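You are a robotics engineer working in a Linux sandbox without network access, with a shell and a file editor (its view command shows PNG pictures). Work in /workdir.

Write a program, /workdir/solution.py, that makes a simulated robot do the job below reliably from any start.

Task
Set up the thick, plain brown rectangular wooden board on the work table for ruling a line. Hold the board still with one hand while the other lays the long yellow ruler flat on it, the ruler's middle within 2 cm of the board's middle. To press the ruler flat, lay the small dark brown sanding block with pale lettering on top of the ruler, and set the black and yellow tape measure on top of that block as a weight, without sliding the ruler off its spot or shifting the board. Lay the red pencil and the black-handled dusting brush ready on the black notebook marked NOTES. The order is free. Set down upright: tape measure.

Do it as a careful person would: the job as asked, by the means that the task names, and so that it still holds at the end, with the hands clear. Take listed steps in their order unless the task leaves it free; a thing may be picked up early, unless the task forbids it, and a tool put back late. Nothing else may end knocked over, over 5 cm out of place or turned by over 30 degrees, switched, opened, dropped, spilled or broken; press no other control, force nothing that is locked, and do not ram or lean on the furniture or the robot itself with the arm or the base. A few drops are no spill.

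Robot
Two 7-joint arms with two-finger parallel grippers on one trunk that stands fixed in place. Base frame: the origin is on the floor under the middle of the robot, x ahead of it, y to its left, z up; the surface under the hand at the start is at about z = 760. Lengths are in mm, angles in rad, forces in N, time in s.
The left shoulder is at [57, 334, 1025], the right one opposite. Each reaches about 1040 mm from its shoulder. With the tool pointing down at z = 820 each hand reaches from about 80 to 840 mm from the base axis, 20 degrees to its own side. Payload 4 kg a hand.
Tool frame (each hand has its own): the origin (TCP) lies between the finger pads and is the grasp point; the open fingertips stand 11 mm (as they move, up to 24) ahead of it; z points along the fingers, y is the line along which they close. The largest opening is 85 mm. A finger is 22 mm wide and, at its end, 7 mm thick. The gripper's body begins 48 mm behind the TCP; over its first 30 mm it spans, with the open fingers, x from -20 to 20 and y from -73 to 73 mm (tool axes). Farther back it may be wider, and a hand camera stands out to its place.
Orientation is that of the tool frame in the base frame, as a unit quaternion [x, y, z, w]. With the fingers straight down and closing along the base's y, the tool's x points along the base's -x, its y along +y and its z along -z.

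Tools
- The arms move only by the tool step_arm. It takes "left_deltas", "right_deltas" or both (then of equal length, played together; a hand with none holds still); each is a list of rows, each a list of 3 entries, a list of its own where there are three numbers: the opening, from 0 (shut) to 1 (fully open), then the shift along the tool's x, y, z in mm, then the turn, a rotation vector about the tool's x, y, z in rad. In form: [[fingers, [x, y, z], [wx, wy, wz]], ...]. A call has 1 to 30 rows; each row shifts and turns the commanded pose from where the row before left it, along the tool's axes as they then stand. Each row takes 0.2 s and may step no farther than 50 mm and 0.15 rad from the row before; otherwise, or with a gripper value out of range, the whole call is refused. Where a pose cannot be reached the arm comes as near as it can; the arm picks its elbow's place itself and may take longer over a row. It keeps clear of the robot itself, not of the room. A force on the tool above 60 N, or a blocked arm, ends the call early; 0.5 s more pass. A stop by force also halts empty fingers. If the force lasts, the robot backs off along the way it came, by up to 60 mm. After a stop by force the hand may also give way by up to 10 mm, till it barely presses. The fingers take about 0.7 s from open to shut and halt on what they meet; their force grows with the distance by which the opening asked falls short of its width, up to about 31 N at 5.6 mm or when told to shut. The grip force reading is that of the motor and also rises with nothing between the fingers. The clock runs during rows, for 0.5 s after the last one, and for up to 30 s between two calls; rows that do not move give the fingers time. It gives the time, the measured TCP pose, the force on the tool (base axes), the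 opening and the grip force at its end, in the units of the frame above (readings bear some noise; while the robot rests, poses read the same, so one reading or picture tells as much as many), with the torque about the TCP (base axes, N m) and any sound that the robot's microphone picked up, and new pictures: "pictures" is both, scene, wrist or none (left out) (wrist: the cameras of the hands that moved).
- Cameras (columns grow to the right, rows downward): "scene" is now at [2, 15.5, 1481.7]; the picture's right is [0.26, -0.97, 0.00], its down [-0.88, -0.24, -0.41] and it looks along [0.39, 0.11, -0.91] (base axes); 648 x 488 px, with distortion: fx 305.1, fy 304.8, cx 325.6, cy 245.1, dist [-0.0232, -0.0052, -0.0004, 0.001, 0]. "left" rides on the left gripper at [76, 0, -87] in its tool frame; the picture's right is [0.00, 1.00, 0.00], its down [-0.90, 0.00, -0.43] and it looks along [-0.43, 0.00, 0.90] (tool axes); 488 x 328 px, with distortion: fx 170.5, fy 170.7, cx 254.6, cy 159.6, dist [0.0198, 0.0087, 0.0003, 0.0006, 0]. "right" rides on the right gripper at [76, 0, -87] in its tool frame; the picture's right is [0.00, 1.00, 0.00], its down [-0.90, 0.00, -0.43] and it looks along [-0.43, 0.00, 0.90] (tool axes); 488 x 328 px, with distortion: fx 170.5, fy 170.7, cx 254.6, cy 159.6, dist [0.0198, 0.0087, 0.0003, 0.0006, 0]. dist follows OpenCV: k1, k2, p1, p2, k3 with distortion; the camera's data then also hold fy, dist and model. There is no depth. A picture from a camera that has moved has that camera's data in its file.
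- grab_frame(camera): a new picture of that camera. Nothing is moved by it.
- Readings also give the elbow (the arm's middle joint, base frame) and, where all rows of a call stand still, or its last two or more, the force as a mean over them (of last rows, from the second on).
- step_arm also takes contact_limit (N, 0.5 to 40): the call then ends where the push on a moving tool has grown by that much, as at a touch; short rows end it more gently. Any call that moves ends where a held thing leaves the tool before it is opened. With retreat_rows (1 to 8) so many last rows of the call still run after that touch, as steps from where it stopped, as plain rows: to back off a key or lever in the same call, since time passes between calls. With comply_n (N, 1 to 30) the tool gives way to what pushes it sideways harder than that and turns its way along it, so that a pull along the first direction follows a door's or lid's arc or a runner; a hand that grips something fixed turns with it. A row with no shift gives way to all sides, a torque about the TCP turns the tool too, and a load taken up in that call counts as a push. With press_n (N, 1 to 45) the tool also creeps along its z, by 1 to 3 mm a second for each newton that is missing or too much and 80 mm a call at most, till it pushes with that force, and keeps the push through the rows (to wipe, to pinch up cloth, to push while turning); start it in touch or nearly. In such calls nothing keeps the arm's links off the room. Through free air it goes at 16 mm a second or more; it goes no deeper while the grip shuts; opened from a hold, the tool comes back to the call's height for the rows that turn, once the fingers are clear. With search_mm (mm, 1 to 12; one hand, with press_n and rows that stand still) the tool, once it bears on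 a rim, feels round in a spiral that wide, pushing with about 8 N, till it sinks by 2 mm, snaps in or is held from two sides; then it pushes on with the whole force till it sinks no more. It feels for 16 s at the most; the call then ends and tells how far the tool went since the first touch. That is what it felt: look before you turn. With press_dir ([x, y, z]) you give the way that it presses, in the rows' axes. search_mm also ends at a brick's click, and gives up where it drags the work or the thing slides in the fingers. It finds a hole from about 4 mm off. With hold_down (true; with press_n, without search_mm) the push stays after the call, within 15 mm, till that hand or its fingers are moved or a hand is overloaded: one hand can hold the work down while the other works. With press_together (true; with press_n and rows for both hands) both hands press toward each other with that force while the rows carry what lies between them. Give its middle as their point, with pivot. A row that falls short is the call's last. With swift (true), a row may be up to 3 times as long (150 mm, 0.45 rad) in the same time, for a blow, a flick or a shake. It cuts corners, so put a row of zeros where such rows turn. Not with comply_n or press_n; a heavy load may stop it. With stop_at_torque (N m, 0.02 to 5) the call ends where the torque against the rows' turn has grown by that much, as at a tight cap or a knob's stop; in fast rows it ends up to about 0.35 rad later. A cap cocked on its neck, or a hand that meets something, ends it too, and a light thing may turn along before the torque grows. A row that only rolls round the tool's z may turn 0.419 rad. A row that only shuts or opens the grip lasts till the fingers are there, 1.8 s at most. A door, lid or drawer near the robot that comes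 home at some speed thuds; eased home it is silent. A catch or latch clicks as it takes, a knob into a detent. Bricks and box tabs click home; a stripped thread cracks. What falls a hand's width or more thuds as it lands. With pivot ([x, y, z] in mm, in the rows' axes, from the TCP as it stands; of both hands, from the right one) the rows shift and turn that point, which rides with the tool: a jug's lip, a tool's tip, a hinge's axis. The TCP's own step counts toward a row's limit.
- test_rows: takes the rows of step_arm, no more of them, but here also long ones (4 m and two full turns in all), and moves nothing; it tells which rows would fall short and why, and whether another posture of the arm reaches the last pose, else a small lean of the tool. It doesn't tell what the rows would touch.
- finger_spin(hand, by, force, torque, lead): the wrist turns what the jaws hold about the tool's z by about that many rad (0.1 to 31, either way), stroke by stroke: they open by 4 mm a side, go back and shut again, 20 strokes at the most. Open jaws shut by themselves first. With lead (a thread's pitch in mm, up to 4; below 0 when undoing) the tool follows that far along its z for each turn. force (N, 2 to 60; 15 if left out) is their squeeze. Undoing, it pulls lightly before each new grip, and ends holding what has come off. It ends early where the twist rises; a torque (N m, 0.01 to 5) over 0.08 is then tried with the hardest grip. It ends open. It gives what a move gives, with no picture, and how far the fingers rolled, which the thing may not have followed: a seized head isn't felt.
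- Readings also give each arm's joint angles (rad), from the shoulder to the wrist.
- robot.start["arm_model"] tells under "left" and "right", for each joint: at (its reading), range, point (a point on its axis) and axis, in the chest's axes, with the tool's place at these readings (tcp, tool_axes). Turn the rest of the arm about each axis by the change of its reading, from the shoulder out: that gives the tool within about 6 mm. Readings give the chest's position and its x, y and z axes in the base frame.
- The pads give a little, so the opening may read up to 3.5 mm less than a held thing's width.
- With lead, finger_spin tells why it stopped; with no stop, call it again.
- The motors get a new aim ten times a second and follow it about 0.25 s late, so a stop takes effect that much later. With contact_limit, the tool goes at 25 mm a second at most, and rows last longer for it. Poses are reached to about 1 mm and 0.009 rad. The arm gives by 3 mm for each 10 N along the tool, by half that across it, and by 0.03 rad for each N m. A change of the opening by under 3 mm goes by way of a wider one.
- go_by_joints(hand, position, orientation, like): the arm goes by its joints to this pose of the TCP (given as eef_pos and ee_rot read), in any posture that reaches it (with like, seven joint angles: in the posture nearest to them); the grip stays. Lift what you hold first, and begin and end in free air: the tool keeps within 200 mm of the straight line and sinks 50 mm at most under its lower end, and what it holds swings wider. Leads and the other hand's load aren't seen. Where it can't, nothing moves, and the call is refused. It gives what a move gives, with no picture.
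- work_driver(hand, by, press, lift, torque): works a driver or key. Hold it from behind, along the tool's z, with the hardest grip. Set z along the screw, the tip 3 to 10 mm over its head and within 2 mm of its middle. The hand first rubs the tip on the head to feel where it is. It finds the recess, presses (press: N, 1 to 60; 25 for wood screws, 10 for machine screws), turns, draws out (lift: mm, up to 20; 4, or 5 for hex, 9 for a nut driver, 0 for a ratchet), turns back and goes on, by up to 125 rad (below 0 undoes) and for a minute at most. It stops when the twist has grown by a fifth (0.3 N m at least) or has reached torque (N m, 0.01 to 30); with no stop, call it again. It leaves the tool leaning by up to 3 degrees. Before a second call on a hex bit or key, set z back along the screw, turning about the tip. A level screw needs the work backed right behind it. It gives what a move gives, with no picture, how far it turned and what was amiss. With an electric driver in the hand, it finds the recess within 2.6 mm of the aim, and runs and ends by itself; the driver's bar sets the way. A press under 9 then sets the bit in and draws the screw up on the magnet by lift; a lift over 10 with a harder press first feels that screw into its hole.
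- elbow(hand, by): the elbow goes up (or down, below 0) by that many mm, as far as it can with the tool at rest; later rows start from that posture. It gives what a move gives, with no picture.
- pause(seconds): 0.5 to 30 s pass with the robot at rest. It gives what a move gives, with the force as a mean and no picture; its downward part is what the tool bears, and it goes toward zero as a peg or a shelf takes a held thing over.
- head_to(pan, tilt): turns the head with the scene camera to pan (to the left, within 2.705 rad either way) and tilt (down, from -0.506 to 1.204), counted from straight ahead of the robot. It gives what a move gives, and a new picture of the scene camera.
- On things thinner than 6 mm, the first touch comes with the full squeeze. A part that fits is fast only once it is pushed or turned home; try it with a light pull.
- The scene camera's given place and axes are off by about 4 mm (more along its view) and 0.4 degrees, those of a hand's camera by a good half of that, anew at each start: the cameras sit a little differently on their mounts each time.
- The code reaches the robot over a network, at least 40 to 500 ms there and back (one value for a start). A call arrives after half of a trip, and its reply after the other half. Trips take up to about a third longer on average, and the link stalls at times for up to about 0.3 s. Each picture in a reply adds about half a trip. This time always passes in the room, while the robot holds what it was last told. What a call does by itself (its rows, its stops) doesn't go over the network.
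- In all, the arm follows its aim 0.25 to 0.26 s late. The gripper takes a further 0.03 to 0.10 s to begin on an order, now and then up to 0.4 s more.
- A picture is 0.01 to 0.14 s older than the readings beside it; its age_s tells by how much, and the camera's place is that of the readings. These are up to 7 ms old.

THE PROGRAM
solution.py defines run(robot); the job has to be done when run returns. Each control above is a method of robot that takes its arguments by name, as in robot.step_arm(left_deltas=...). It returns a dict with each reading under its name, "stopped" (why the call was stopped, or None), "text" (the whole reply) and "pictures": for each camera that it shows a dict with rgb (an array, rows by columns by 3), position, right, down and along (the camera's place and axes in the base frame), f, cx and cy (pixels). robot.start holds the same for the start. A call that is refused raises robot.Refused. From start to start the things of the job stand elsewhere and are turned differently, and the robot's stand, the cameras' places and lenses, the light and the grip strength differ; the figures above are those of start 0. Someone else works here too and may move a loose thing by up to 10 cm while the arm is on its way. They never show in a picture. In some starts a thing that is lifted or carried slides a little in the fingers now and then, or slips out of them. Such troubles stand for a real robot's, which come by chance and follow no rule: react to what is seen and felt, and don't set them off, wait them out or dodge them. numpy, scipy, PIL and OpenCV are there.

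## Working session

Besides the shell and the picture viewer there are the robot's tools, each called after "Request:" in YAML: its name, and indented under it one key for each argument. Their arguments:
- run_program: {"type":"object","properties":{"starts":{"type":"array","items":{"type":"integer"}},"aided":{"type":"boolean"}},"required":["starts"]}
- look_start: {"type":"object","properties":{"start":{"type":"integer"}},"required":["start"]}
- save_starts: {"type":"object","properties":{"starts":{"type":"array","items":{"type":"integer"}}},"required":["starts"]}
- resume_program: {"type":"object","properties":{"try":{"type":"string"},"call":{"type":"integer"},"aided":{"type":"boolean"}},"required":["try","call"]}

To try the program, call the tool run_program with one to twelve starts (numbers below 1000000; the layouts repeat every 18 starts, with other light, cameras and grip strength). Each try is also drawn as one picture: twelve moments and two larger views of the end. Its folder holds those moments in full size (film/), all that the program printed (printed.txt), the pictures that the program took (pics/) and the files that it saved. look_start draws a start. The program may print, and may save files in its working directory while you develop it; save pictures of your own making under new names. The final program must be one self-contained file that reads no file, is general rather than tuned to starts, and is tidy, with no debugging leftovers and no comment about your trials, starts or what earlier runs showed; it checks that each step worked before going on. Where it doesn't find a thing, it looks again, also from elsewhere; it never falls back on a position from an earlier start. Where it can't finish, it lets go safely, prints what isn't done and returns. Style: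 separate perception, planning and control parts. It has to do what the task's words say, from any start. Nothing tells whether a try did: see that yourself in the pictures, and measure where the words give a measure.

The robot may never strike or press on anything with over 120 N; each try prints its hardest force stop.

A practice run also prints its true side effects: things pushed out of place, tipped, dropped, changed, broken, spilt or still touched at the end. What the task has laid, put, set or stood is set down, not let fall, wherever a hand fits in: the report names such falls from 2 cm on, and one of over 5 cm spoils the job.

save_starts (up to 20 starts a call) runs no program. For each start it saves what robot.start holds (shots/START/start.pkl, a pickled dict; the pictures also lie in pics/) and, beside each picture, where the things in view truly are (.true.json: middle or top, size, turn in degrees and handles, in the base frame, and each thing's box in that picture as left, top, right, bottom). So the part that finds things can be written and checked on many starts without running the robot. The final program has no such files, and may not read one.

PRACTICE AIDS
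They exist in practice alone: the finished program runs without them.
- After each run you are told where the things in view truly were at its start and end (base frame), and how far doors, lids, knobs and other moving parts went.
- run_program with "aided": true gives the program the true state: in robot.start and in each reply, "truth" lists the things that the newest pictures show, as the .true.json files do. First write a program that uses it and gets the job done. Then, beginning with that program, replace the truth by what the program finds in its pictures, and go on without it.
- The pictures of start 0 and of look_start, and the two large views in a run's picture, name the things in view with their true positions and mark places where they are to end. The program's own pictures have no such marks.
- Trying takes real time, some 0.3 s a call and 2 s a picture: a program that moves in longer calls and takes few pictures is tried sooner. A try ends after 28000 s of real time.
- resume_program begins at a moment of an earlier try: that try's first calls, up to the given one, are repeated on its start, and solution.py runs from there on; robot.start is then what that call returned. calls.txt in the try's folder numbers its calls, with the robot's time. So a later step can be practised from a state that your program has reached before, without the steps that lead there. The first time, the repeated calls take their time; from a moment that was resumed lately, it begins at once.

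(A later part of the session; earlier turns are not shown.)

View /workdir/view/a.png

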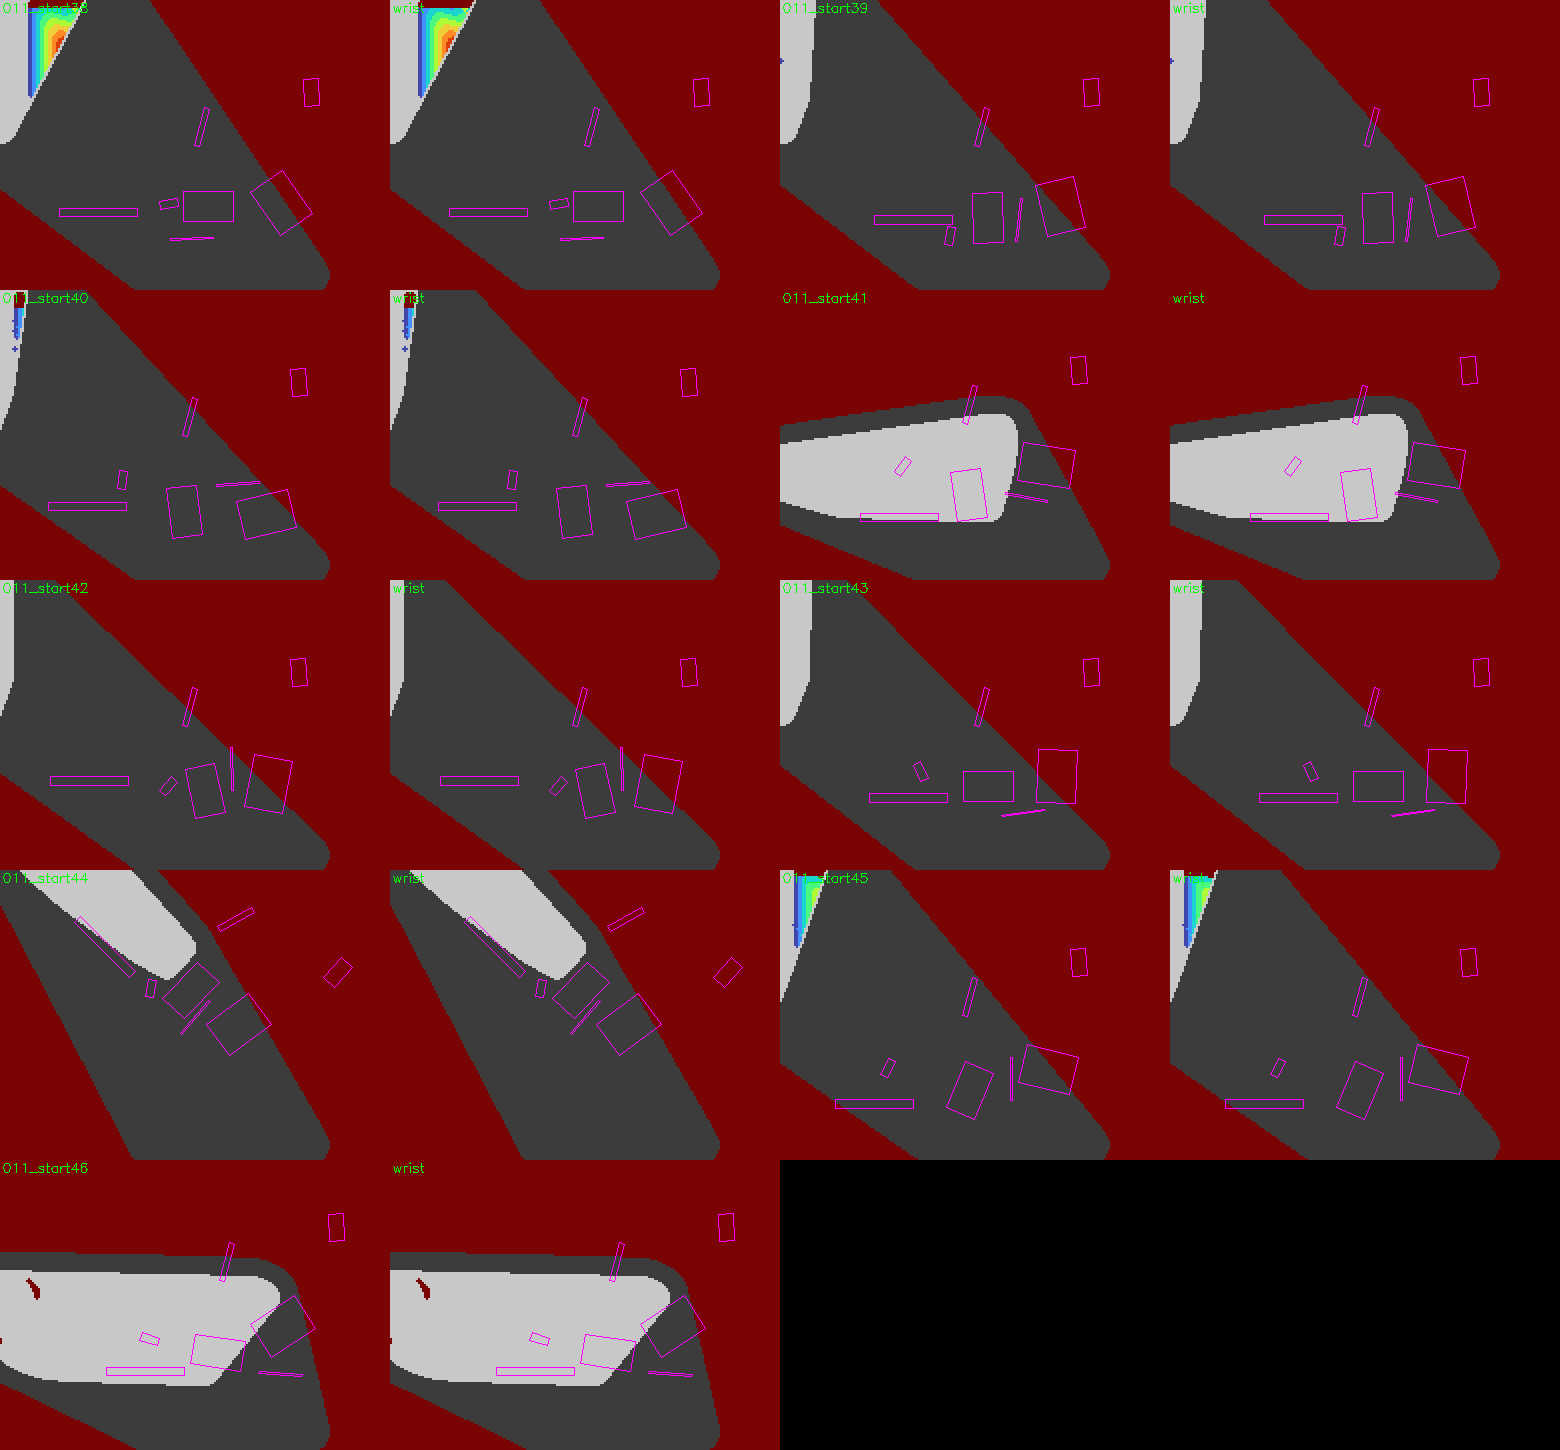

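```bash
cd /workdir && ls -la . src dev && cat src/p1_model.py
```

```text
.:
total 72
drwxr-xr-x  9 agent agent  4096 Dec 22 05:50 .
drwxr-xr-x 22 root  root   4096 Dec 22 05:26 ..
drwxr-xr-x  2 agent agent  4096 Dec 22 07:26 dev
drwxr-xr-x  2 agent agent  4096 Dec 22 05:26 pics
drwxr-xr-x 23 agent agent  4096 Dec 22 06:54 runs
drwxr-xr-x 40 agent agent  4096 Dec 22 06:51 shots
-rw-r--r--  1 agent agent 34512 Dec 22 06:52 solution.py
drwxr-xr-x  2 agent agent  4096 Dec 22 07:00 src
drwxr-xr-x  3 agent agent  4096 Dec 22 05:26 start0
drwxr-xr-x  2 agent agent  4096 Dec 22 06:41 view

dev:
total 96
drwxr-xr-x 2 agent agent  4096 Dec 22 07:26 .
drwxr-xr-x 9 agent agent  4096 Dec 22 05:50 ..
-rw-r--r-- 1 agent agent  2127 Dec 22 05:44 base.py
-rwxr-xr-x 1 agent agent   114 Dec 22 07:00 build.sh
-rw-r--r-- 1 agent agent  1039 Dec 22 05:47 cam.py
-rw-r--r-- 1 agent agent  1482 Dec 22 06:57 data.py
-rw-r--r-- 1 agent agent  3175 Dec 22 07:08 ev_scene.py
-rw-r--r-- 1 agent agent  1255 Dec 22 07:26 ev_terrain.py
-rw-r--r-- 1 agent agent  2603 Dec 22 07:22 ev_wrist.py
-rw-r--r-- 1 agent agent 47334 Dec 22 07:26 lib.py
-rw-r--r-- 1 agent agent   850 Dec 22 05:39 mont.py
-rw-r--r-- 1 agent agent  1250 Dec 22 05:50 plantest.py
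-rw-r--r-- 1 agent agent   839 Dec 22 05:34 summ.py

src:
total 80
drwxr-xr-x 2 agent agent  4096 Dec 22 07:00 .
drwxr-xr-x 9 agent agent  4096 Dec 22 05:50 ..
-rw-r--r-- 1 agent agent  9246 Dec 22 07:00 p1_model.py
-rw-r--r-- 1 agent agent 21113 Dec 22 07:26 p2_perception.py
-rw-r--r-- 1 agent agent 11371 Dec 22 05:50 p3_planning.py
-rw-r--r-- 1 agent agent  5604 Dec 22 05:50 p4_control.py
-rw-r--r-- 1 agent agent  8063 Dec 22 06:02 t5_job.py
-rw-r--r-- 1 agent agent  1601 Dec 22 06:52 x_collect.py
-rw-r--r-- 1 agent agent  1980 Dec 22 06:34 x_ruler.py
"""Sets up a board for ruling a line, and lays a pencil and a brush on a notebook.

The parts are: the model of things and robot, perception, planning, control, and the job
that ties them together. Lengths are in mm, angles in rad, places in the base frame.
"""
from dataclasses import dataclass, replace
from functools import partial
from itertools import product

import cv2
import numpy as np
from scipy.spatial.transform import Rotation

# ======================================================================================
# Model: the things of the job and the robot's body
# ======================================================================================

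TABLE_Z = 760.0
HANDS = ("left", "right")
SIDE = {"left": 1.0, "right": -1.0}
OTHER = {"left": "right", "right": "left"}
FULL_OPENING = 85.0
HAND_LENGTH = 310.0             # from the wrist's centre to the TCP
UP = np.array([0.0, 0.0, 1.0])


@dataclass(frozen=True)
class Thing:
    """A thing of the job, with the size of the box around it."""
    name: str
    length: float
    width: float
    height: float


BOARD = Thing("board", 200, 120, 30)
NOTEBOOK = Thing("notebook", 210, 155, 13)
RULER = Thing("ruler", 312, 34, 3)
BLOCK = Thing("sanding block", 110, 60, 13)
TAPE = Thing("tape measure", 72, 32, 67)
PENCIL = Thing("pencil", 172, 8, 8)
BRUSH = Thing("dusting brush", 155, 22, 24)
THINGS = (BOARD, NOTEBOOK, RULER, BLOCK, TAPE, PENCIL, BRUSH)


def direction(angle):
    """The level unit vector (or vectors) at this angle from the base's x."""
    return np.stack([np.cos(angle), np.sin(angle)], -1)


def wrap(angle, period=2 * np.pi):
    return (angle + period / 2) % period - period / 2


@dataclass(frozen=True, eq=False)
class Spot:
    """Where a thing lies: its middle, the way of its length, the height of its underside."""
    thing: Thing
    xy: np.ndarray
    yaw: float
    base: float = TABLE_Z

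    @property
    def top(self):
        return self.base + self.thing.height

    @property
    def axes(self):
        return direction(np.array([self.yaw, self.yaw + np.pi / 2]))

    def to_base(self, local):
        return self.xy + np.asarray(local, float) @ self.axes

    def to_local(self, xy):
        return (np.asarray(xy, float) - self.xy) @ self.axes.T

    def outline(self, step=None):
        """The corners of the footprint or, with a step, points all round it."""
        half = np.array([self.thing.length, self.thing.width]) / 2
        corners = half * np.array([[1, 1], [-1, 1], [-1, -1], [1, -1]])
        if step:
            corners = np.vstack([np.linspace(a, b, int(np.linalg.norm(b - a) / step) + 2)
                                 for a, b in zip(corners, np.roll(corners, -1, 0))])
        return self.to_base(corners)

    def corners(self, margin=0.0):
        """The eight corners of the box around the thing, widened by a margin."""
        half = np.array([self.thing.length, self.thing.width]) / 2 + margin
        return np.array([[*self.to_base(half * signs), z] for *signs, z
                         in product((-1, 1), (-1, 1), (self.base, self.top))])

    def level_distance(self, xy):
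        """How far points lie outside the footprint (negative inside)."""
        over = np.abs(self.to_local(xy)) - np.array([self.thing.length, self.thing.width]) / 2
        return np.linalg.norm(np.maximum(over, 0), axis=-1) + np.minimum(over.max(-1), 0)

    def distance(self, points):
        """How far points in space lie from the thing, which counts as solid down to the table."""
        level, above = self.level_distance(points[..., :2]), points[..., 2] - self.top
        return (np.hypot(np.maximum(level, 0), np.maximum(above, 0))
                + np.minimum(np.maximum(level, above), 0))

    def shift_from(self, other):
        """The most that a point on the thing's axis lies away from its place at another spot."""
        turn = abs(wrap(self.yaw - other.yaw, np.pi))
        return np.linalg.norm(self.xy - other.xy) + turn * min(self.thing.length / 2, 60)


# An aim is a pose of a hand: x, y, z of the TCP, heading, tilt, roll. With no tilt and roll
# the fingers point down and the tool's -x points along the heading. A tilt turns the tool
# about the line along which the fingers close; below zero it lifts the camera's side.

def tool_axes(aim):
    """The tool's rotation matrix at an aim, or the matrices at an array of aims."""
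    aim = np.asarray(aim, float)
    angles = (aim[..., [3, 5, 4]] * [1, 1, -1]).reshape(-1, 3)
    matrices = Rotation.from_euler("ZXY", angles).as_matrix() * [-1, 1, -1]
    return matrices.reshape(aim.shape[:-1] + (3, 3))


def shifted(aim, shift):
    return np.asarray(aim, float) + np.concatenate([shift, np.zeros(3)])


def tip_length(opening):
    """How far the fingertips stand ahead of the TCP at an opening."""
    return np.interp(opening, [0, 12, 25, 38, 51, 68, 85], [24.2, 24.3, 24, 22.9, 20.6, 16.6, 10.9])


def hand_spheres(opening):
    """The hand as spheres (x, y, z, radius) in the tool frame; the first twelve are the pads."""
    tip, half = tip_length(opening), opening / 2
    pairs = list(product((-1, 1), repeat=2))
    spheres = [(7 * i, j * (half + r), tip - back, r)
               for back, r in ((4, 4), (17, 5), (30, 6)) for i, j in pairs]
    spheres += [(7 * i, j * (half + 16), tip - 46, 14) for i, j in pairs]
    spheres += [(5 * i, j * (half / 2 + 40), -72, 15) for i, j in pairs]
    spheres += [(0, 0, -68, 24), (0, 0, -112, 40), (0, 0, -160, 41),         # palm
                (82, 0, -98, 23), (-45, 0, -100, 22),                        # camera, back box
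                (60, -25, -152, 26), (60, 25, -152, 26),                     # sensor bar
                (0, 0, -210, 44), (0, 0, -260, 48), (0, 0, -HAND_LENGTH, 55)]
    return np.array(spheres, float)


def place_spheres(aim, spheres):
    """The centres of tool-frame spheres in the base frame, at an aim or an array of aims."""
    aim = np.asarray(aim, float)
    return aim[..., None, :3] + spheres[:, :3] @ np.swapaxes(tool_axes(aim), -1, -2)


class Arm:
    """What one arm can reach, judged by the wrist's place relative to the shoulder."""
    NEAREST, FARTHEST = 256.0, 721.0
    TWIST_LIMIT = 2.55          # of the last joint, with room for the elbow's own choice

    def __init__(self, hand, start):
        self.hand, self.side = hand, SIDE[hand]
        points = np.array(start["arm_model"][hand]["point"], float)
        chest, axes = np.array(start["chest position"]), np.array(start["chest axes"])
        self.shoulder = chest + np.array([*points[0, :2], points[1, 2]]) @ axes

    def to_wrist(self, aim):
        aim = np.asarray(aim, float)
        return aim[..., :3] - HAND_LENGTH * tool_axes(aim)[..., 2] - self.shoulder

    def azimuth(self, aim):
        wrist = self.to_wrist(aim)
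        return np.arctan2(wrist[..., 1], wrist[..., 0])

    def twist(self, aim):
        """About the angle of the last joint at an aim, with the elbow up."""
        return wrap(np.pi - self.side * (np.asarray(aim)[..., 3] - self.azimuth(aim)))

    def unwound(self, aim, twist=0.0):
        """The same pose, with the full turns in its heading that put the last joint near twist."""
        aim = np.array(aim, float)
        wanted = self.azimuth(aim) + self.side * (np.pi - twist)
        aim[..., 3] = wanted + wrap(aim[..., 3] - wanted)
        return aim

    def within_reach(self, aim):
        """The aim, moved level toward or away from the shoulder if it is out of reach."""
        wrist = self.to_wrist(aim)
        radius = np.linalg.norm(wrist[:2])
        least = np.sqrt(max(self.NEAREST ** 2 - wrist[2] ** 2, 150.0 ** 2))
        most = np.sqrt(self.FARTHEST ** 2 - wrist[2] ** 2)
        return shifted(aim, [*(wrist[:2] * (np.clip(radius, least, most) / radius - 1)), 0])

    def strain(self, aim):
        """A cost for being near the arm's limits; infinite beyond them."""
        stretch, twist = np.linalg.norm(self.to_wrist(aim), axis=-1), np.abs(self.twist(aim))
        room = np.minimum(stretch - self.NEAREST, self.FARTHEST - stretch)
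        cost = np.maximum(0, 1 - room / 25) * 0.4 + 0.1 * twist + np.maximum(0, twist - 1.9)
        return np.where((room < 0) | (twist > self.TWIST_LIMIT), np.inf, cost)


def body_spheres(reading, arms):
    """Both arms with their hands as spheres (x, y, z, radius) in the base frame."""
    spheres = []
    for hand, arm in arms.items():
        axes = Rotation.from_quat(reading[f"{hand}_ee_rot"]).as_matrix()
        own = hand_spheres(reading[f"{hand}_width"])
        pivots = np.array([(14 * i, 16 * j, -66, 9) for i, j in product((-1, 1), repeat=2)])
        knuckles = np.linspace(own[8:12] + [0, 0, -16, 2], pivots, 5).reshape(-1, 4)
        own = np.vstack([own, (own[:16] + own[4:20]) / 2, knuckles])
        own[:, :3] = reading[f"{hand}_eef_pos"] + own[:, :3] @ axes.T
        wrist, elbow = reading[f"{hand}_eef_pos"] - HAND_LENGTH * axes[:, 2], reading[f"{hand}_elbow"]
        joints = [wrist, elbow, arm.shoulder, arm.shoulder - 300 * UP]
        links = np.vstack([np.linspace(a, b, 9) for a, b in zip(joints, joints[1:])])
        spheres += [own + [0, 0, 0, 2], np.column_stack([links, np.full(len(links), 62.0)])]
    return np.vstack(spheres)
```

```bash
cd /workdir && cat src/p2_perception.py
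```

```text
# ======================================================================================
# Perception: colours, models of how the things look, and the search for them in a picture
# ======================================================================================

LIGHT, GREEN, BLUE, HUE = range(4)      # a pixel's features
TAPE_HUB = np.array([-2.0, 0.0, 34.0])  # the middle of its discs, in the tape measure's frame
NEUTRAL = 0.4                           # the evidence of a probe that cannot be seen


def between(values, none_below, low, high, none_above):
    """1 from low to high, falling to 0 at the outer bounds."""
    return np.clip(np.minimum((values - none_below) / (low - none_below),
                              (none_above - values) / (none_above - high)), 0, 1)


def ramp(values, none, full):
    return np.clip((values - none) / (full - none), 0, 1)


def colour_features(rgb):
    """Log brightness and hue, both relative to the table's wood, and green and blue over red."""
    red, green, blue = cv2.split(cv2.GaussianBlur(rgb.astype(np.float32), (0, 0), 0.6) + 4)
    light, hue = np.log(red + green + blue), (green - blue) / np.maximum(red - blue, 12)
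    wood = (blue < 0.36 * red) & (red > 60) & (np.abs(hue - 0.32) < 0.1)
    usual = [np.median(f[wood]) for f in (light, hue)] if wood.mean() > 0.02 else (5.55, 0.32)
    return cv2.merge([light - usual[0], green / red, blue / red, hue - usual[1]])


def yellow(f):
    return ramp(f[..., HUE], 0.13, 0.24) * ramp(f[..., BLUE], 0.8, 0.68) * ramp(f[..., LIGHT], -1.1, -0.7)


def light_wood(f):
    return (between(f[..., HUE], 0, 0.04, 0.14, 0.24) * between(f[..., BLUE], 0.2, 0.28, 0.48, 0.62)
            * ramp(f[..., LIGHT], -0.5, -0.1))


def dark_wood(f):
    return (between(f[..., HUE], -0.12, -0.03, 0.2, 0.35) * between(f[..., BLUE], 0.28, 0.37, 0.6, 0.72)
            * between(f[..., LIGHT], -1.5, -1.0, 0.1, 0.5))


def grey(f):
    return between(f[..., BLUE], 0.42, 0.6, 1.15, 1.4) * between(f[..., LIGHT], -2.2, -1.6, 0.6, 1.1)


def black(f):
    return between(f[..., BLUE], 0.42, 0.6, 1.1, 1.4) * ramp(f[..., LIGHT], 0.35, 0.0)


def table_wood(f):
    """The table top, also where a sheen lies on it."""
    sheen = np.clip(f[..., LIGHT], 0, 0.6)
    return (ramp(f[..., BLUE] - 0.6 * sheen, 0.46, 0.36) * between(f[..., HUE] + 0.2 * sheen, -0.2, -0.12, 0.1, 0.2)
            * ramp(f[..., LIGHT], -1.4, -0.9))


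def pale(f):
    """Glare on the table, or a pale cloth spread on it."""
    return ramp(f[..., LIGHT], -0.05, 0.25) * between(f[..., BLUE], 0.25, 0.35, 1.12, 1.25) * (1 - yellow(f))


def open_ground(f):
    return np.maximum(table_wood(f), pale(f))


def contrast(a, b):
    """Whether two colours differ as they do across the edge of a thing."""
    step = (a - b)[..., :3] * np.float32([1.0, 3.0, 2.0])
    return ramp(np.sqrt(np.einsum("...i,...i", step, step)), 0.06, 0.36)


# A cue turns the features at a station's few probes into evidence from 0 to 1.

def patch(colour):
    """Probes of which one at least has this colour."""
    return lambda f: colour(f).max(-1)


def edge(colour):
    """A probe of this colour, and probes beyond the thing's outline that differ from it."""
    return lambda f: (0.3 + 0.7 * colour(f[..., 0, :])) * contrast(f[..., :1, :], f[..., 1:, :]).max(-1)


def plain(f):
    """Probes that are all alike."""
    return 1 - contrast(f[..., :1, :], f[..., 1:, :]).max(-1)


def red_line(f):
    """A probe that is redder than those at both its sides, on wood or on a grey ground."""
    middle, step = f[..., 0, :], (f[..., 1:, :] - f[..., :1, :]).min(-2)
    on_wood = ramp(step[..., HUE], 0.02, 0.1) * ramp(middle[..., BLUE], 0.8, 0.6)
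    return (np.maximum(on_wood, ramp(step[..., GREEN], 0.01, 0.1)) * ramp(middle[..., HUE], -0.02, -0.1)
            * ramp(middle[..., GREEN], 0.98, 0.85) * ramp(middle[..., LIGHT], -1.2, -0.8))


def dark_line(f):
    """Two probes beside a line and some on it, of which one is dark and darker than those two."""
    inner, outer = f[..., 2:, LIGHT].min(-1), f[..., :2, LIGHT].min(-1)
    return ramp(inner, 0.45, 0.05) * ramp(outer - inner, -0.15, 0.25) * grey(f[..., 2:, :]).max(-1).clip(0.3)


def lettering(f):
    """Two probes of which one is brighter than all the others."""
    return ramp(f[..., :2, LIGHT].max(-1) - f[..., 2:, LIGHT].max(-1), -0.02, 0.15)


def white_mark(f):
    """A whitish probe that is far brighter than the darkest of the others."""
    return (ramp(f[..., 0, LIGHT] - f[..., 1:, LIGHT].min(-1), 0.3, 0.8) * ramp(f[..., 0, BLUE], 0.5, 0.68)
            * ramp(f[..., 0, LIGHT], -0.2, 0.3))


@dataclass(frozen=True, eq=False)
class Part:
    """Stations on a thing that are judged together, each with its probes in the thing's frame."""
    cue: callable
    probes: np.ndarray          # stations x probes x 3
    weight: float = 1.0
    normals: np.ndarray = None  # of stations that can face away from the camera

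    def thinned(self):
        """The part with fewer stations, for a first sifting."""
        if self.normals is not None:
            return self
        return replace(self, probes=self.probes[::4])


def stations(xs, ys, z, *offsets):
    """Stations on a level grid, each with probes at these offsets (or one at the station)."""
    points = np.array(list(product(xs, ys, [z])), float)
    return points[:, None] + np.array(offsets or [(0, 0, 0)], float)


def slab_parts(thing, colour, slack):
    """A flat box of one colour: its middle, its whole top, and its four edges."""
    x, y, z = thing.length / 2, thing.width / 2, thing.height
    along, across = (np.linspace(-0.85, 0.85, int(np.clip(half / 12, 3, 9))) * half for half in (x, y))
    core = 0.6 * y * np.array([-1, 0, 1])
    parts = [Part(patch(colour), stations(core, core, z), 0.3),
             Part(patch(colour), stations(along, 0.7 * y * np.array([-1, 0, 1]), z), 1.5)]
    for sign in (-1, 1):
        step = sign * slack
        parts += [Part(edge(colour), stations(along, [sign * y], z, (0, -step, 0), (0, step, 0), (0, step, -z))),
                  Part(edge(colour), stations([sign * x], across, z, (-step, 0, 0), (step, 0, 0), (step, 0, -z)),
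                       min(1.0, 2 * y / x + 0.2))]
    return parts


def block_parts(slack):
    """A dark slab with two lines of lettering along its middle."""
    lines = stations(np.linspace(-27, 27, 7), [0], BLOCK.height, *[(0, y, 0) for y in (-7, 7, -22, 22)])
    return slab_parts(BLOCK, dark_wood, slack) + [Part(lettering, lines, 0.5)]


def notebook_parts(slack):
    """A grey slab that is plain but for a word across it, toward one of its ends."""
    word = stations([0], np.linspace(-20, 20, 7), NOTEBOOK.height, *[(x, 0, 0) for x in (-50, 50, -28, 28)])
    halves = [stations(np.linspace(-85, 85, 7), [40 * sign, 58 * sign], NOTEBOOK.height, (0, 0, 0), (7, 0, 0), (0, 7, 0))
              for sign in (-1, 1)]
    cover = replace(NOTEBOOK, width=NOTEBOOK.width - 5)     # without the spiral
    return slab_parts(cover, grey, slack) + [Part(lettering, word, 0.5)] + [Part(plain, half) for half in halves]


def pencil_parts(slack):
    """A red line between two pale ends, the ferrule and the bare point."""
    beside = [(0, 0, 0), (0, -5.5 - slack, 0), (0, 5.5 + slack, 0)]
    line = [Part(red_line, stations(xs, [0], 5, *beside))
            for xs in (np.linspace(-18, 18, 5), np.linspace(-63, -27, 5), np.linspace(27, 63, 5))]
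    beyond = Part(lambda f: 1 - red_line(f), stations([-103, -96, -74, 74, 96, 103], [0], 5, *beside), 0.7)
    ends = Part(lambda f: ramp(f[..., 0, GREEN] - f[..., 1, GREEN], 0.0, 0.2),
                np.array([[(x, 0, 5), (0.75 * x, 0, 5)] for x in (-76, -72, 72, 76)], float), 0.7)
    return line + [beyond, ends]


def brush_parts(slack):
    """A black, glossy barrel with a white band and, before the bristles, a pale collar."""
    def barrel(xs):
        out = 12 + slack
        return Part(dark_line, stations(xs, [0], 11, *[(0, y, 0) for y in (-out, out, -6, 0, 6)]))

    def mark(xs, ys, z, back):
        return Part(white_mark, stations(xs, ys, z, (0, 0, 0), (back, -5, -4), (back, 5, -4)))

    butt = Part(edge(black), stations([-78], [0], 11, (slack + 2, 0, 0), (-slack - 2, 0, 0)), 0.3)
    return [mark([5, 11], [-3, 3], 16, 22), barrel([22, 29, 36, 43, 48]), barrel([-70, -62, -54, -40, -25]),
            mark([56], [-6, 0, 6], 15, -16), butt]


def tape_parts(slack):
    """A round black case with a yellow button on its top and a yellow disc on each side."""
    def around_hub(degrees, radius, across):
        angles, sides = np.array(list(product(np.radians(degrees), (-1, 1)))).T
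        radial = np.column_stack([np.cos(angles), 0 * angles, np.sin(angles)])
        outward = np.outer(sides, [0, 1, 0])
        return (TAPE_HUB + radius * radial + across * outward)[:, None], radial, outward

    band, radial, _ = around_hub([-30, 0, 25, 100, 125, 150, 180, 210], 31, 7)
    discs, _, outward = around_hub([45, 135, 225, 315], 22, 16)
    rims, up, aside = around_hub([35, 60, 120, 145], 24, 15.5)
    top, out = [-18, -2, 12], 17 + slack
    sides = [Part(edge(black), stations(top, [0], 60, (0, 8 * sign, 0), (0, out * sign, 0), (0, out * sign, -52)), 0.7)
             for sign in (-1, 1)]
    ends = [Part(edge(black), stations([-2], [-8, 8], 44, (25 * sign, 0, 0), ((35 + slack) * sign, 0, 0),
                                       ((39 + slack) * sign, 0, -42)), 0.4) for sign in (-1, 1)]
    core = Part(patch(lambda f: np.maximum(black(f), yellow(f))), stations([-9, 0, 9], [-9, 0, 9], 34), 0.3)
    return [core, Part(patch(yellow), stations([13, 20], [-3, 3], 64), 1.5), Part(patch(black), band, 1.5, radial),
            Part(patch(yellow), discs, 1.5, outward), Part(patch(yellow), rims, 0.5, aside + 0.35 * up), *sides, *ends]


@dataclass(frozen=True)
class Look:
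    """How a thing is searched for. The first of its parts is a small one at its middle."""
    parts: callable             # of the slack allowed at its edges
    step: float                 # of the coarse search, in mm at the middle and at the ends
    period: float = np.pi       # the turn after which it looks the same


LOOKS = {
    BOARD: Look(partial(slab_parts, BOARD, light_wood), 8),
    NOTEBOOK: Look(notebook_parts, 8),
    RULER: Look(partial(slab_parts, RULER, yellow), 8),
    BLOCK: Look(block_parts, 6),
    TAPE: Look(tape_parts, 6, 2 * np.pi),
    PENCIL: Look(pencil_parts, 4),
    BRUSH: Look(brush_parts, 4, 2 * np.pi),
}


@dataclass(frozen=True)
class Sighting:
    spot: Spot
    score: float                # from 0 to 1
    seen: float                 # the share of the thing's parts that were in view


class View:
    """One picture as colour features, without lens distortion and without the robot itself."""

    def __init__(self, picture, body):
        rgb, self.position = picture["rgb"], np.asarray(picture["position"], float)
        lens = np.array([[picture["f"], 0, picture["cx"]], [0, picture.get("fy", picture["f"]), picture["cy"]], [0, 0, 1]])
        self.matrix = lens @ np.array([picture[axis] for axis in ("right", "down", "along")], float)
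        self.size, self.focal_length = rgb.shape[1::-1], picture["f"]
        maps = cv2.initUndistortRectifyMap(lens, np.asarray(picture.get("dist", np.zeros(5)), float),
                                           None, lens, self.size, cv2.CV_32FC1)
        self.features = self.sample(colour_features(rgb), *maps)
        self.features[self.covered(body)] = np.nan

    @staticmethod
    def sample(image, columns, rows):
        return cv2.remap(image, columns.astype(np.float32), rows.astype(np.float32), cv2.INTER_LINEAR,
                         borderValue=(np.nan,) * 4)

    def covered(self, spheres):
        """The pixels whose rays meet one of the spheres."""
        columns, rows = np.meshgrid(*(np.arange(1.5, n, 4) for n in self.size))
        rays = np.stack([columns, rows, np.ones_like(rows)], -1) @ np.linalg.inv(self.matrix).T
        centres = spheres[:, :3] - self.position
        tangents = (centres ** 2).sum(1) - spheres[:, 3] ** 2
        ahead = rays @ centres[tangents > 0].T / np.linalg.norm(rays, axis=-1, keepdims=True)
        hit = (ahead > np.sqrt(tangents[tangents > 0])).any(-1)
        return cv2.resize(hit.astype(np.float32), self.size) > 0.1

    def pixel_size(self, xy):
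        return np.linalg.norm(self.position - [*xy, TABLE_Z]) / self.focal_length

    def project(self, points):
        pixels = (points - self.position) @ self.matrix.T
        return pixels[..., :2] / np.maximum(pixels[..., 2:], 1e-3)

    def hidden_by(self, spots, margin=3.0):
        """The pixels that show these things."""
        hidden = np.zeros(self.size[::-1], np.uint8)
        for spot in spots:
            corners = spot.corners(margin)
            if ((corners - self.position) @ self.matrix[2]).min() > 5:
                cv2.fillConvexPoly(hidden, cv2.convexHull(self.project(corners).round().astype(np.int32)), 1)
        return hidden > 0


class Finder:
    """Searches one view for one thing."""

    def __init__(self, view, thing, hiding=(), grounds=(open_ground,)):
        self.view, self.thing, self.look = view, thing, LOOKS[thing]
        self.features = np.where(view.hidden_by(hiding)[..., None], np.float32(np.nan), view.features)
        wider = replace(thing, length=thing.length + 26, width=thing.width + 22)
        ring = Spot(wider, np.zeros(2), 0.0).outline(step=thing.length / 5)
        heights = (0, thing.height) if thing.height > 25 else (thing.height / 2,)
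        probes = np.stack([np.column_stack([ring, np.full(len(ring), z)]) for z in heights], 1)
        self.around = Part(patch(lambda f: np.max([ground(f) for ground in grounds], 0)), probes, 2.0)

    def parts(self, slack, xy):
        """The thing's parts and its surroundings, with no less slack than a pixel covers there."""
        return self.look.parts(max(slack, 1.2 * self.view.pixel_size(xy))) + [self.around]

    def judge(self, poses, base, parts):
        """For each pose (x, y, yaw): how well the parts match, and the share of them in view."""
        chunks = [self.judge_few(poses[i:i + 8000], base, parts) for i in range(0, len(poses), 8000)]
        return np.concatenate(chunks, 1)

    def judge_few(self, poses, base, parts):
        turns = Rotation.from_rotvec(poses[:, 2:] * UP).as_matrix()
        origins = np.column_stack([poses[:, :2], np.full(len(poses), base)]) - self.view.position
        matrices = (self.view.matrix @ np.dstack([turns, origins])).astype(np.float32)
        total, seen, weights = 0.0, 0.0, 0.0
        for part in parts:
            probes = part.probes.reshape(-1, 3)
            u, v, depth = np.moveaxis(matrices @ np.float32([*probes.T, np.ones(len(probes))]), 1, 0)
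            depth = np.maximum(depth, 1e-3)
            features = self.view.sample(self.features, u / depth, v / depth)
            evidence = part.cue(features.reshape(len(poses), *part.probes.shape[:2], 4))
            counts = np.ones(evidence.shape)
            if part.normals is not None:
                eye = -np.einsum("nij,ni->nj", turns, origins)[:, None] - part.probes[:, 0]
                counts = ramp((eye * part.normals).sum(-1) / np.linalg.norm(eye, axis=-1), 0.1, 0.3) + 1e-6
            weight, count = part.weight * counts.max(1), counts.sum(1)
            total += weight * np.log(0.08 + 0.92 * (np.nan_to_num(evidence, nan=NEUTRAL) * counts).sum(1) / count)
            seen += weight * (np.isfinite(evidence) * counts).sum(1) / count
            weights += weight
        return np.array([np.exp(total / weights), seen / weights])

    def refine(self, spot):
        """The best match near a spot."""
        pose, arm = np.array([*spot.xy, spot.yaw]), self.thing.length / 2
        grid = np.array(list(product(np.linspace(-1, 1, 7), repeat=3))) / [1, 1, arm]
        for span, slack in ((1.5 * self.look.step, 5.0), (6.0, 3.5), (4.0, 2.5), (3.0, 2.5)):
            poses = pose + span * grid @ Rotation.from_rotvec(-pose[2] * UP).as_matrix()
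            scores, seen = self.judge(poses, spot.base, self.parts(slack, pose[:2]))
            shares = np.exp((scores - scores.max()) / 0.015)
            pose = shares @ poses / shares.sum()
        return Sighting(replace(spot, xy=pose[:2], yaw=pose[2]), scores.max(), seen[scores.argmax()])

    def search(self, centre, radius, base, allowed=None, count=4):
        """The best few matches with their middles in a circle, best first."""
        step, parts = self.look.step, self.parts(0.8 * self.look.step, centre)
        offsets = np.stack(np.meshgrid(*[np.arange(-radius, radius, step)] * 2), -1).reshape(-1, 2)
        middles = centre + offsets[np.hypot(*offsets.T) < radius]
        middles = middles[allowed(middles)] if allowed else middles
        if not len(middles):
            return []

        def turned(number):
            yaws = np.arange(number) * self.look.period / number
            return np.column_stack([np.repeat(middles, number, 0), np.tile(yaws, len(middles))])

        if len(middles) > 4000:
            scores, seen = self.judge(turned(6), base, [parts[0], replace(self.around.thinned(), weight=parts[0].weight)])
            middles = middles[np.argsort(-(scores * seen).reshape(-1, 6).max(1))[:4000]]
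        poses = turned(int(self.look.period * self.thing.length / 2 / step))
        scores = self.judge(poses, base, [part.thinned() for part in parts])[0]
        poses = poses[np.argsort(-scores)[:5000]]
        scores, found = self.judge(poses, base, parts)[0], []
        for _ in range(count):
            best = poses[scores.argmax()]
            found.append(self.refine(Spot(self.thing, best[:2], best[2], base)))
            alike = np.abs(wrap(poses[:, 2] - best[2], self.look.period)) < 0.5
            scores[alike & (np.hypot(*(poses[:, :2] - best[:2]).T) < 25)] = 0
        return sorted(found, key=lambda sighting: -sighting.score)


class Terrain:
    """The table's outline, and how high the other things on it can be at most, in cells."""
    CELL, TALLEST = 8.0, 135.0
    CORNER, SHAPE = np.array([-200.0, -1000.0]), (200, 275)

    def __init__(self, view, spots, stands):
        self.cells = self.CORNER + self.CELL * np.stack(np.indices(self.SHAPE), -1)
        wood = table_wood(self.ground(view.features, view, 0)) > 0.5
        self.table = self.filled_hull(self.largest(cv2.morphologyEx(np.uint8(wood), cv2.MORPH_OPEN, self.disc(36))))
        self.inside = self.CELL * (cv2.distanceTransform(self.table, cv2.DIST_L2, 5)
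                                   - cv2.distanceTransform(1 - self.table, cv2.DIST_L2, 5))
        seeds = self.table.copy()
        seeds[tuple(self.index(np.array(stands)))] = 1
        self.beyond = 1 - cv2.dilate(self.filled_hull(seeds), self.disc(70))
        self.levels = np.arange(0, self.TALLEST + 1, 15)
        self.maybe = np.repeat(self.inside[None] > 12, len(self.levels), 0)
        self.carve(view, spots)

    def disc(self, radius):
        return cv2.getStructuringElement(cv2.MORPH_ELLIPSE, (2 * int(radius / self.CELL + 0.5) + 1,) * 2)

    @staticmethod
    def largest(mask):
        _, labels, stats, _ = cv2.connectedComponentsWithStats(mask)
        return labels == 1 + np.argmax(stats[1:, cv2.CC_STAT_AREA])

    @staticmethod
    def filled_hull(mask):
        return cv2.fillConvexPoly(np.zeros(mask.shape, np.uint8), cv2.convexHull(cv2.findNonZero(np.uint8(mask))), 1)

    def index(self, xy):
        cells = np.rint((xy - self.CORNER) / self.CELL).astype(int)
        return np.moveaxis(np.clip(cells, 0, np.array(self.SHAPE) - 1), -1, 0)

    def ground(self, image, view, height):
        """What a view shows at every cell, at a height above the table."""
        pixels = view.project(np.dstack([self.cells, np.full(self.SHAPE, TABLE_Z + height)]))
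        return view.sample(image, pixels[..., 0], pixels[..., 1])

    def carve(self, view, spots):
        """Clears the space through which a view sees open ground or the things of the job."""
        clear = (open_ground(view.features) > 0.5) | (view.hidden_by(spots, 12) & np.isfinite(view.features[..., 0]))
        clear = self.ground(np.float32(clear), view, 0) > 0.5
        clear = cv2.morphologyEx(np.uint8(clear | (self.inside <= 12)), cv2.MORPH_CLOSE, self.disc(8))
        clear = cv2.morphologyEx(clear, cv2.MORPH_OPEN, self.disc(16)) & (self.inside > -8)
        eye = view.position - TABLE_Z * UP
        for maybe, height in zip(self.maybe, self.levels[self.levels < eye[2] - 30]):
            behind = eye[:2] + (self.cells - eye[:2]) * eye[2] / (eye[2] - height)
            maybe &= clear[tuple(self.index(behind))] == 0

    def heights(self):
        """The most that can stand in each cell: nothing where its floor was seen."""
        highest = (self.maybe * (self.levels[:, None, None] + 10)).max(0) * self.maybe[0]
        return np.float32(np.where(self.beyond, self.TALLEST, np.minimum(highest, self.TALLEST)))

    def depth(self, xy):
        """How far inside the table's outline points lie."""
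        return self.inside[tuple(self.index(xy))]
```

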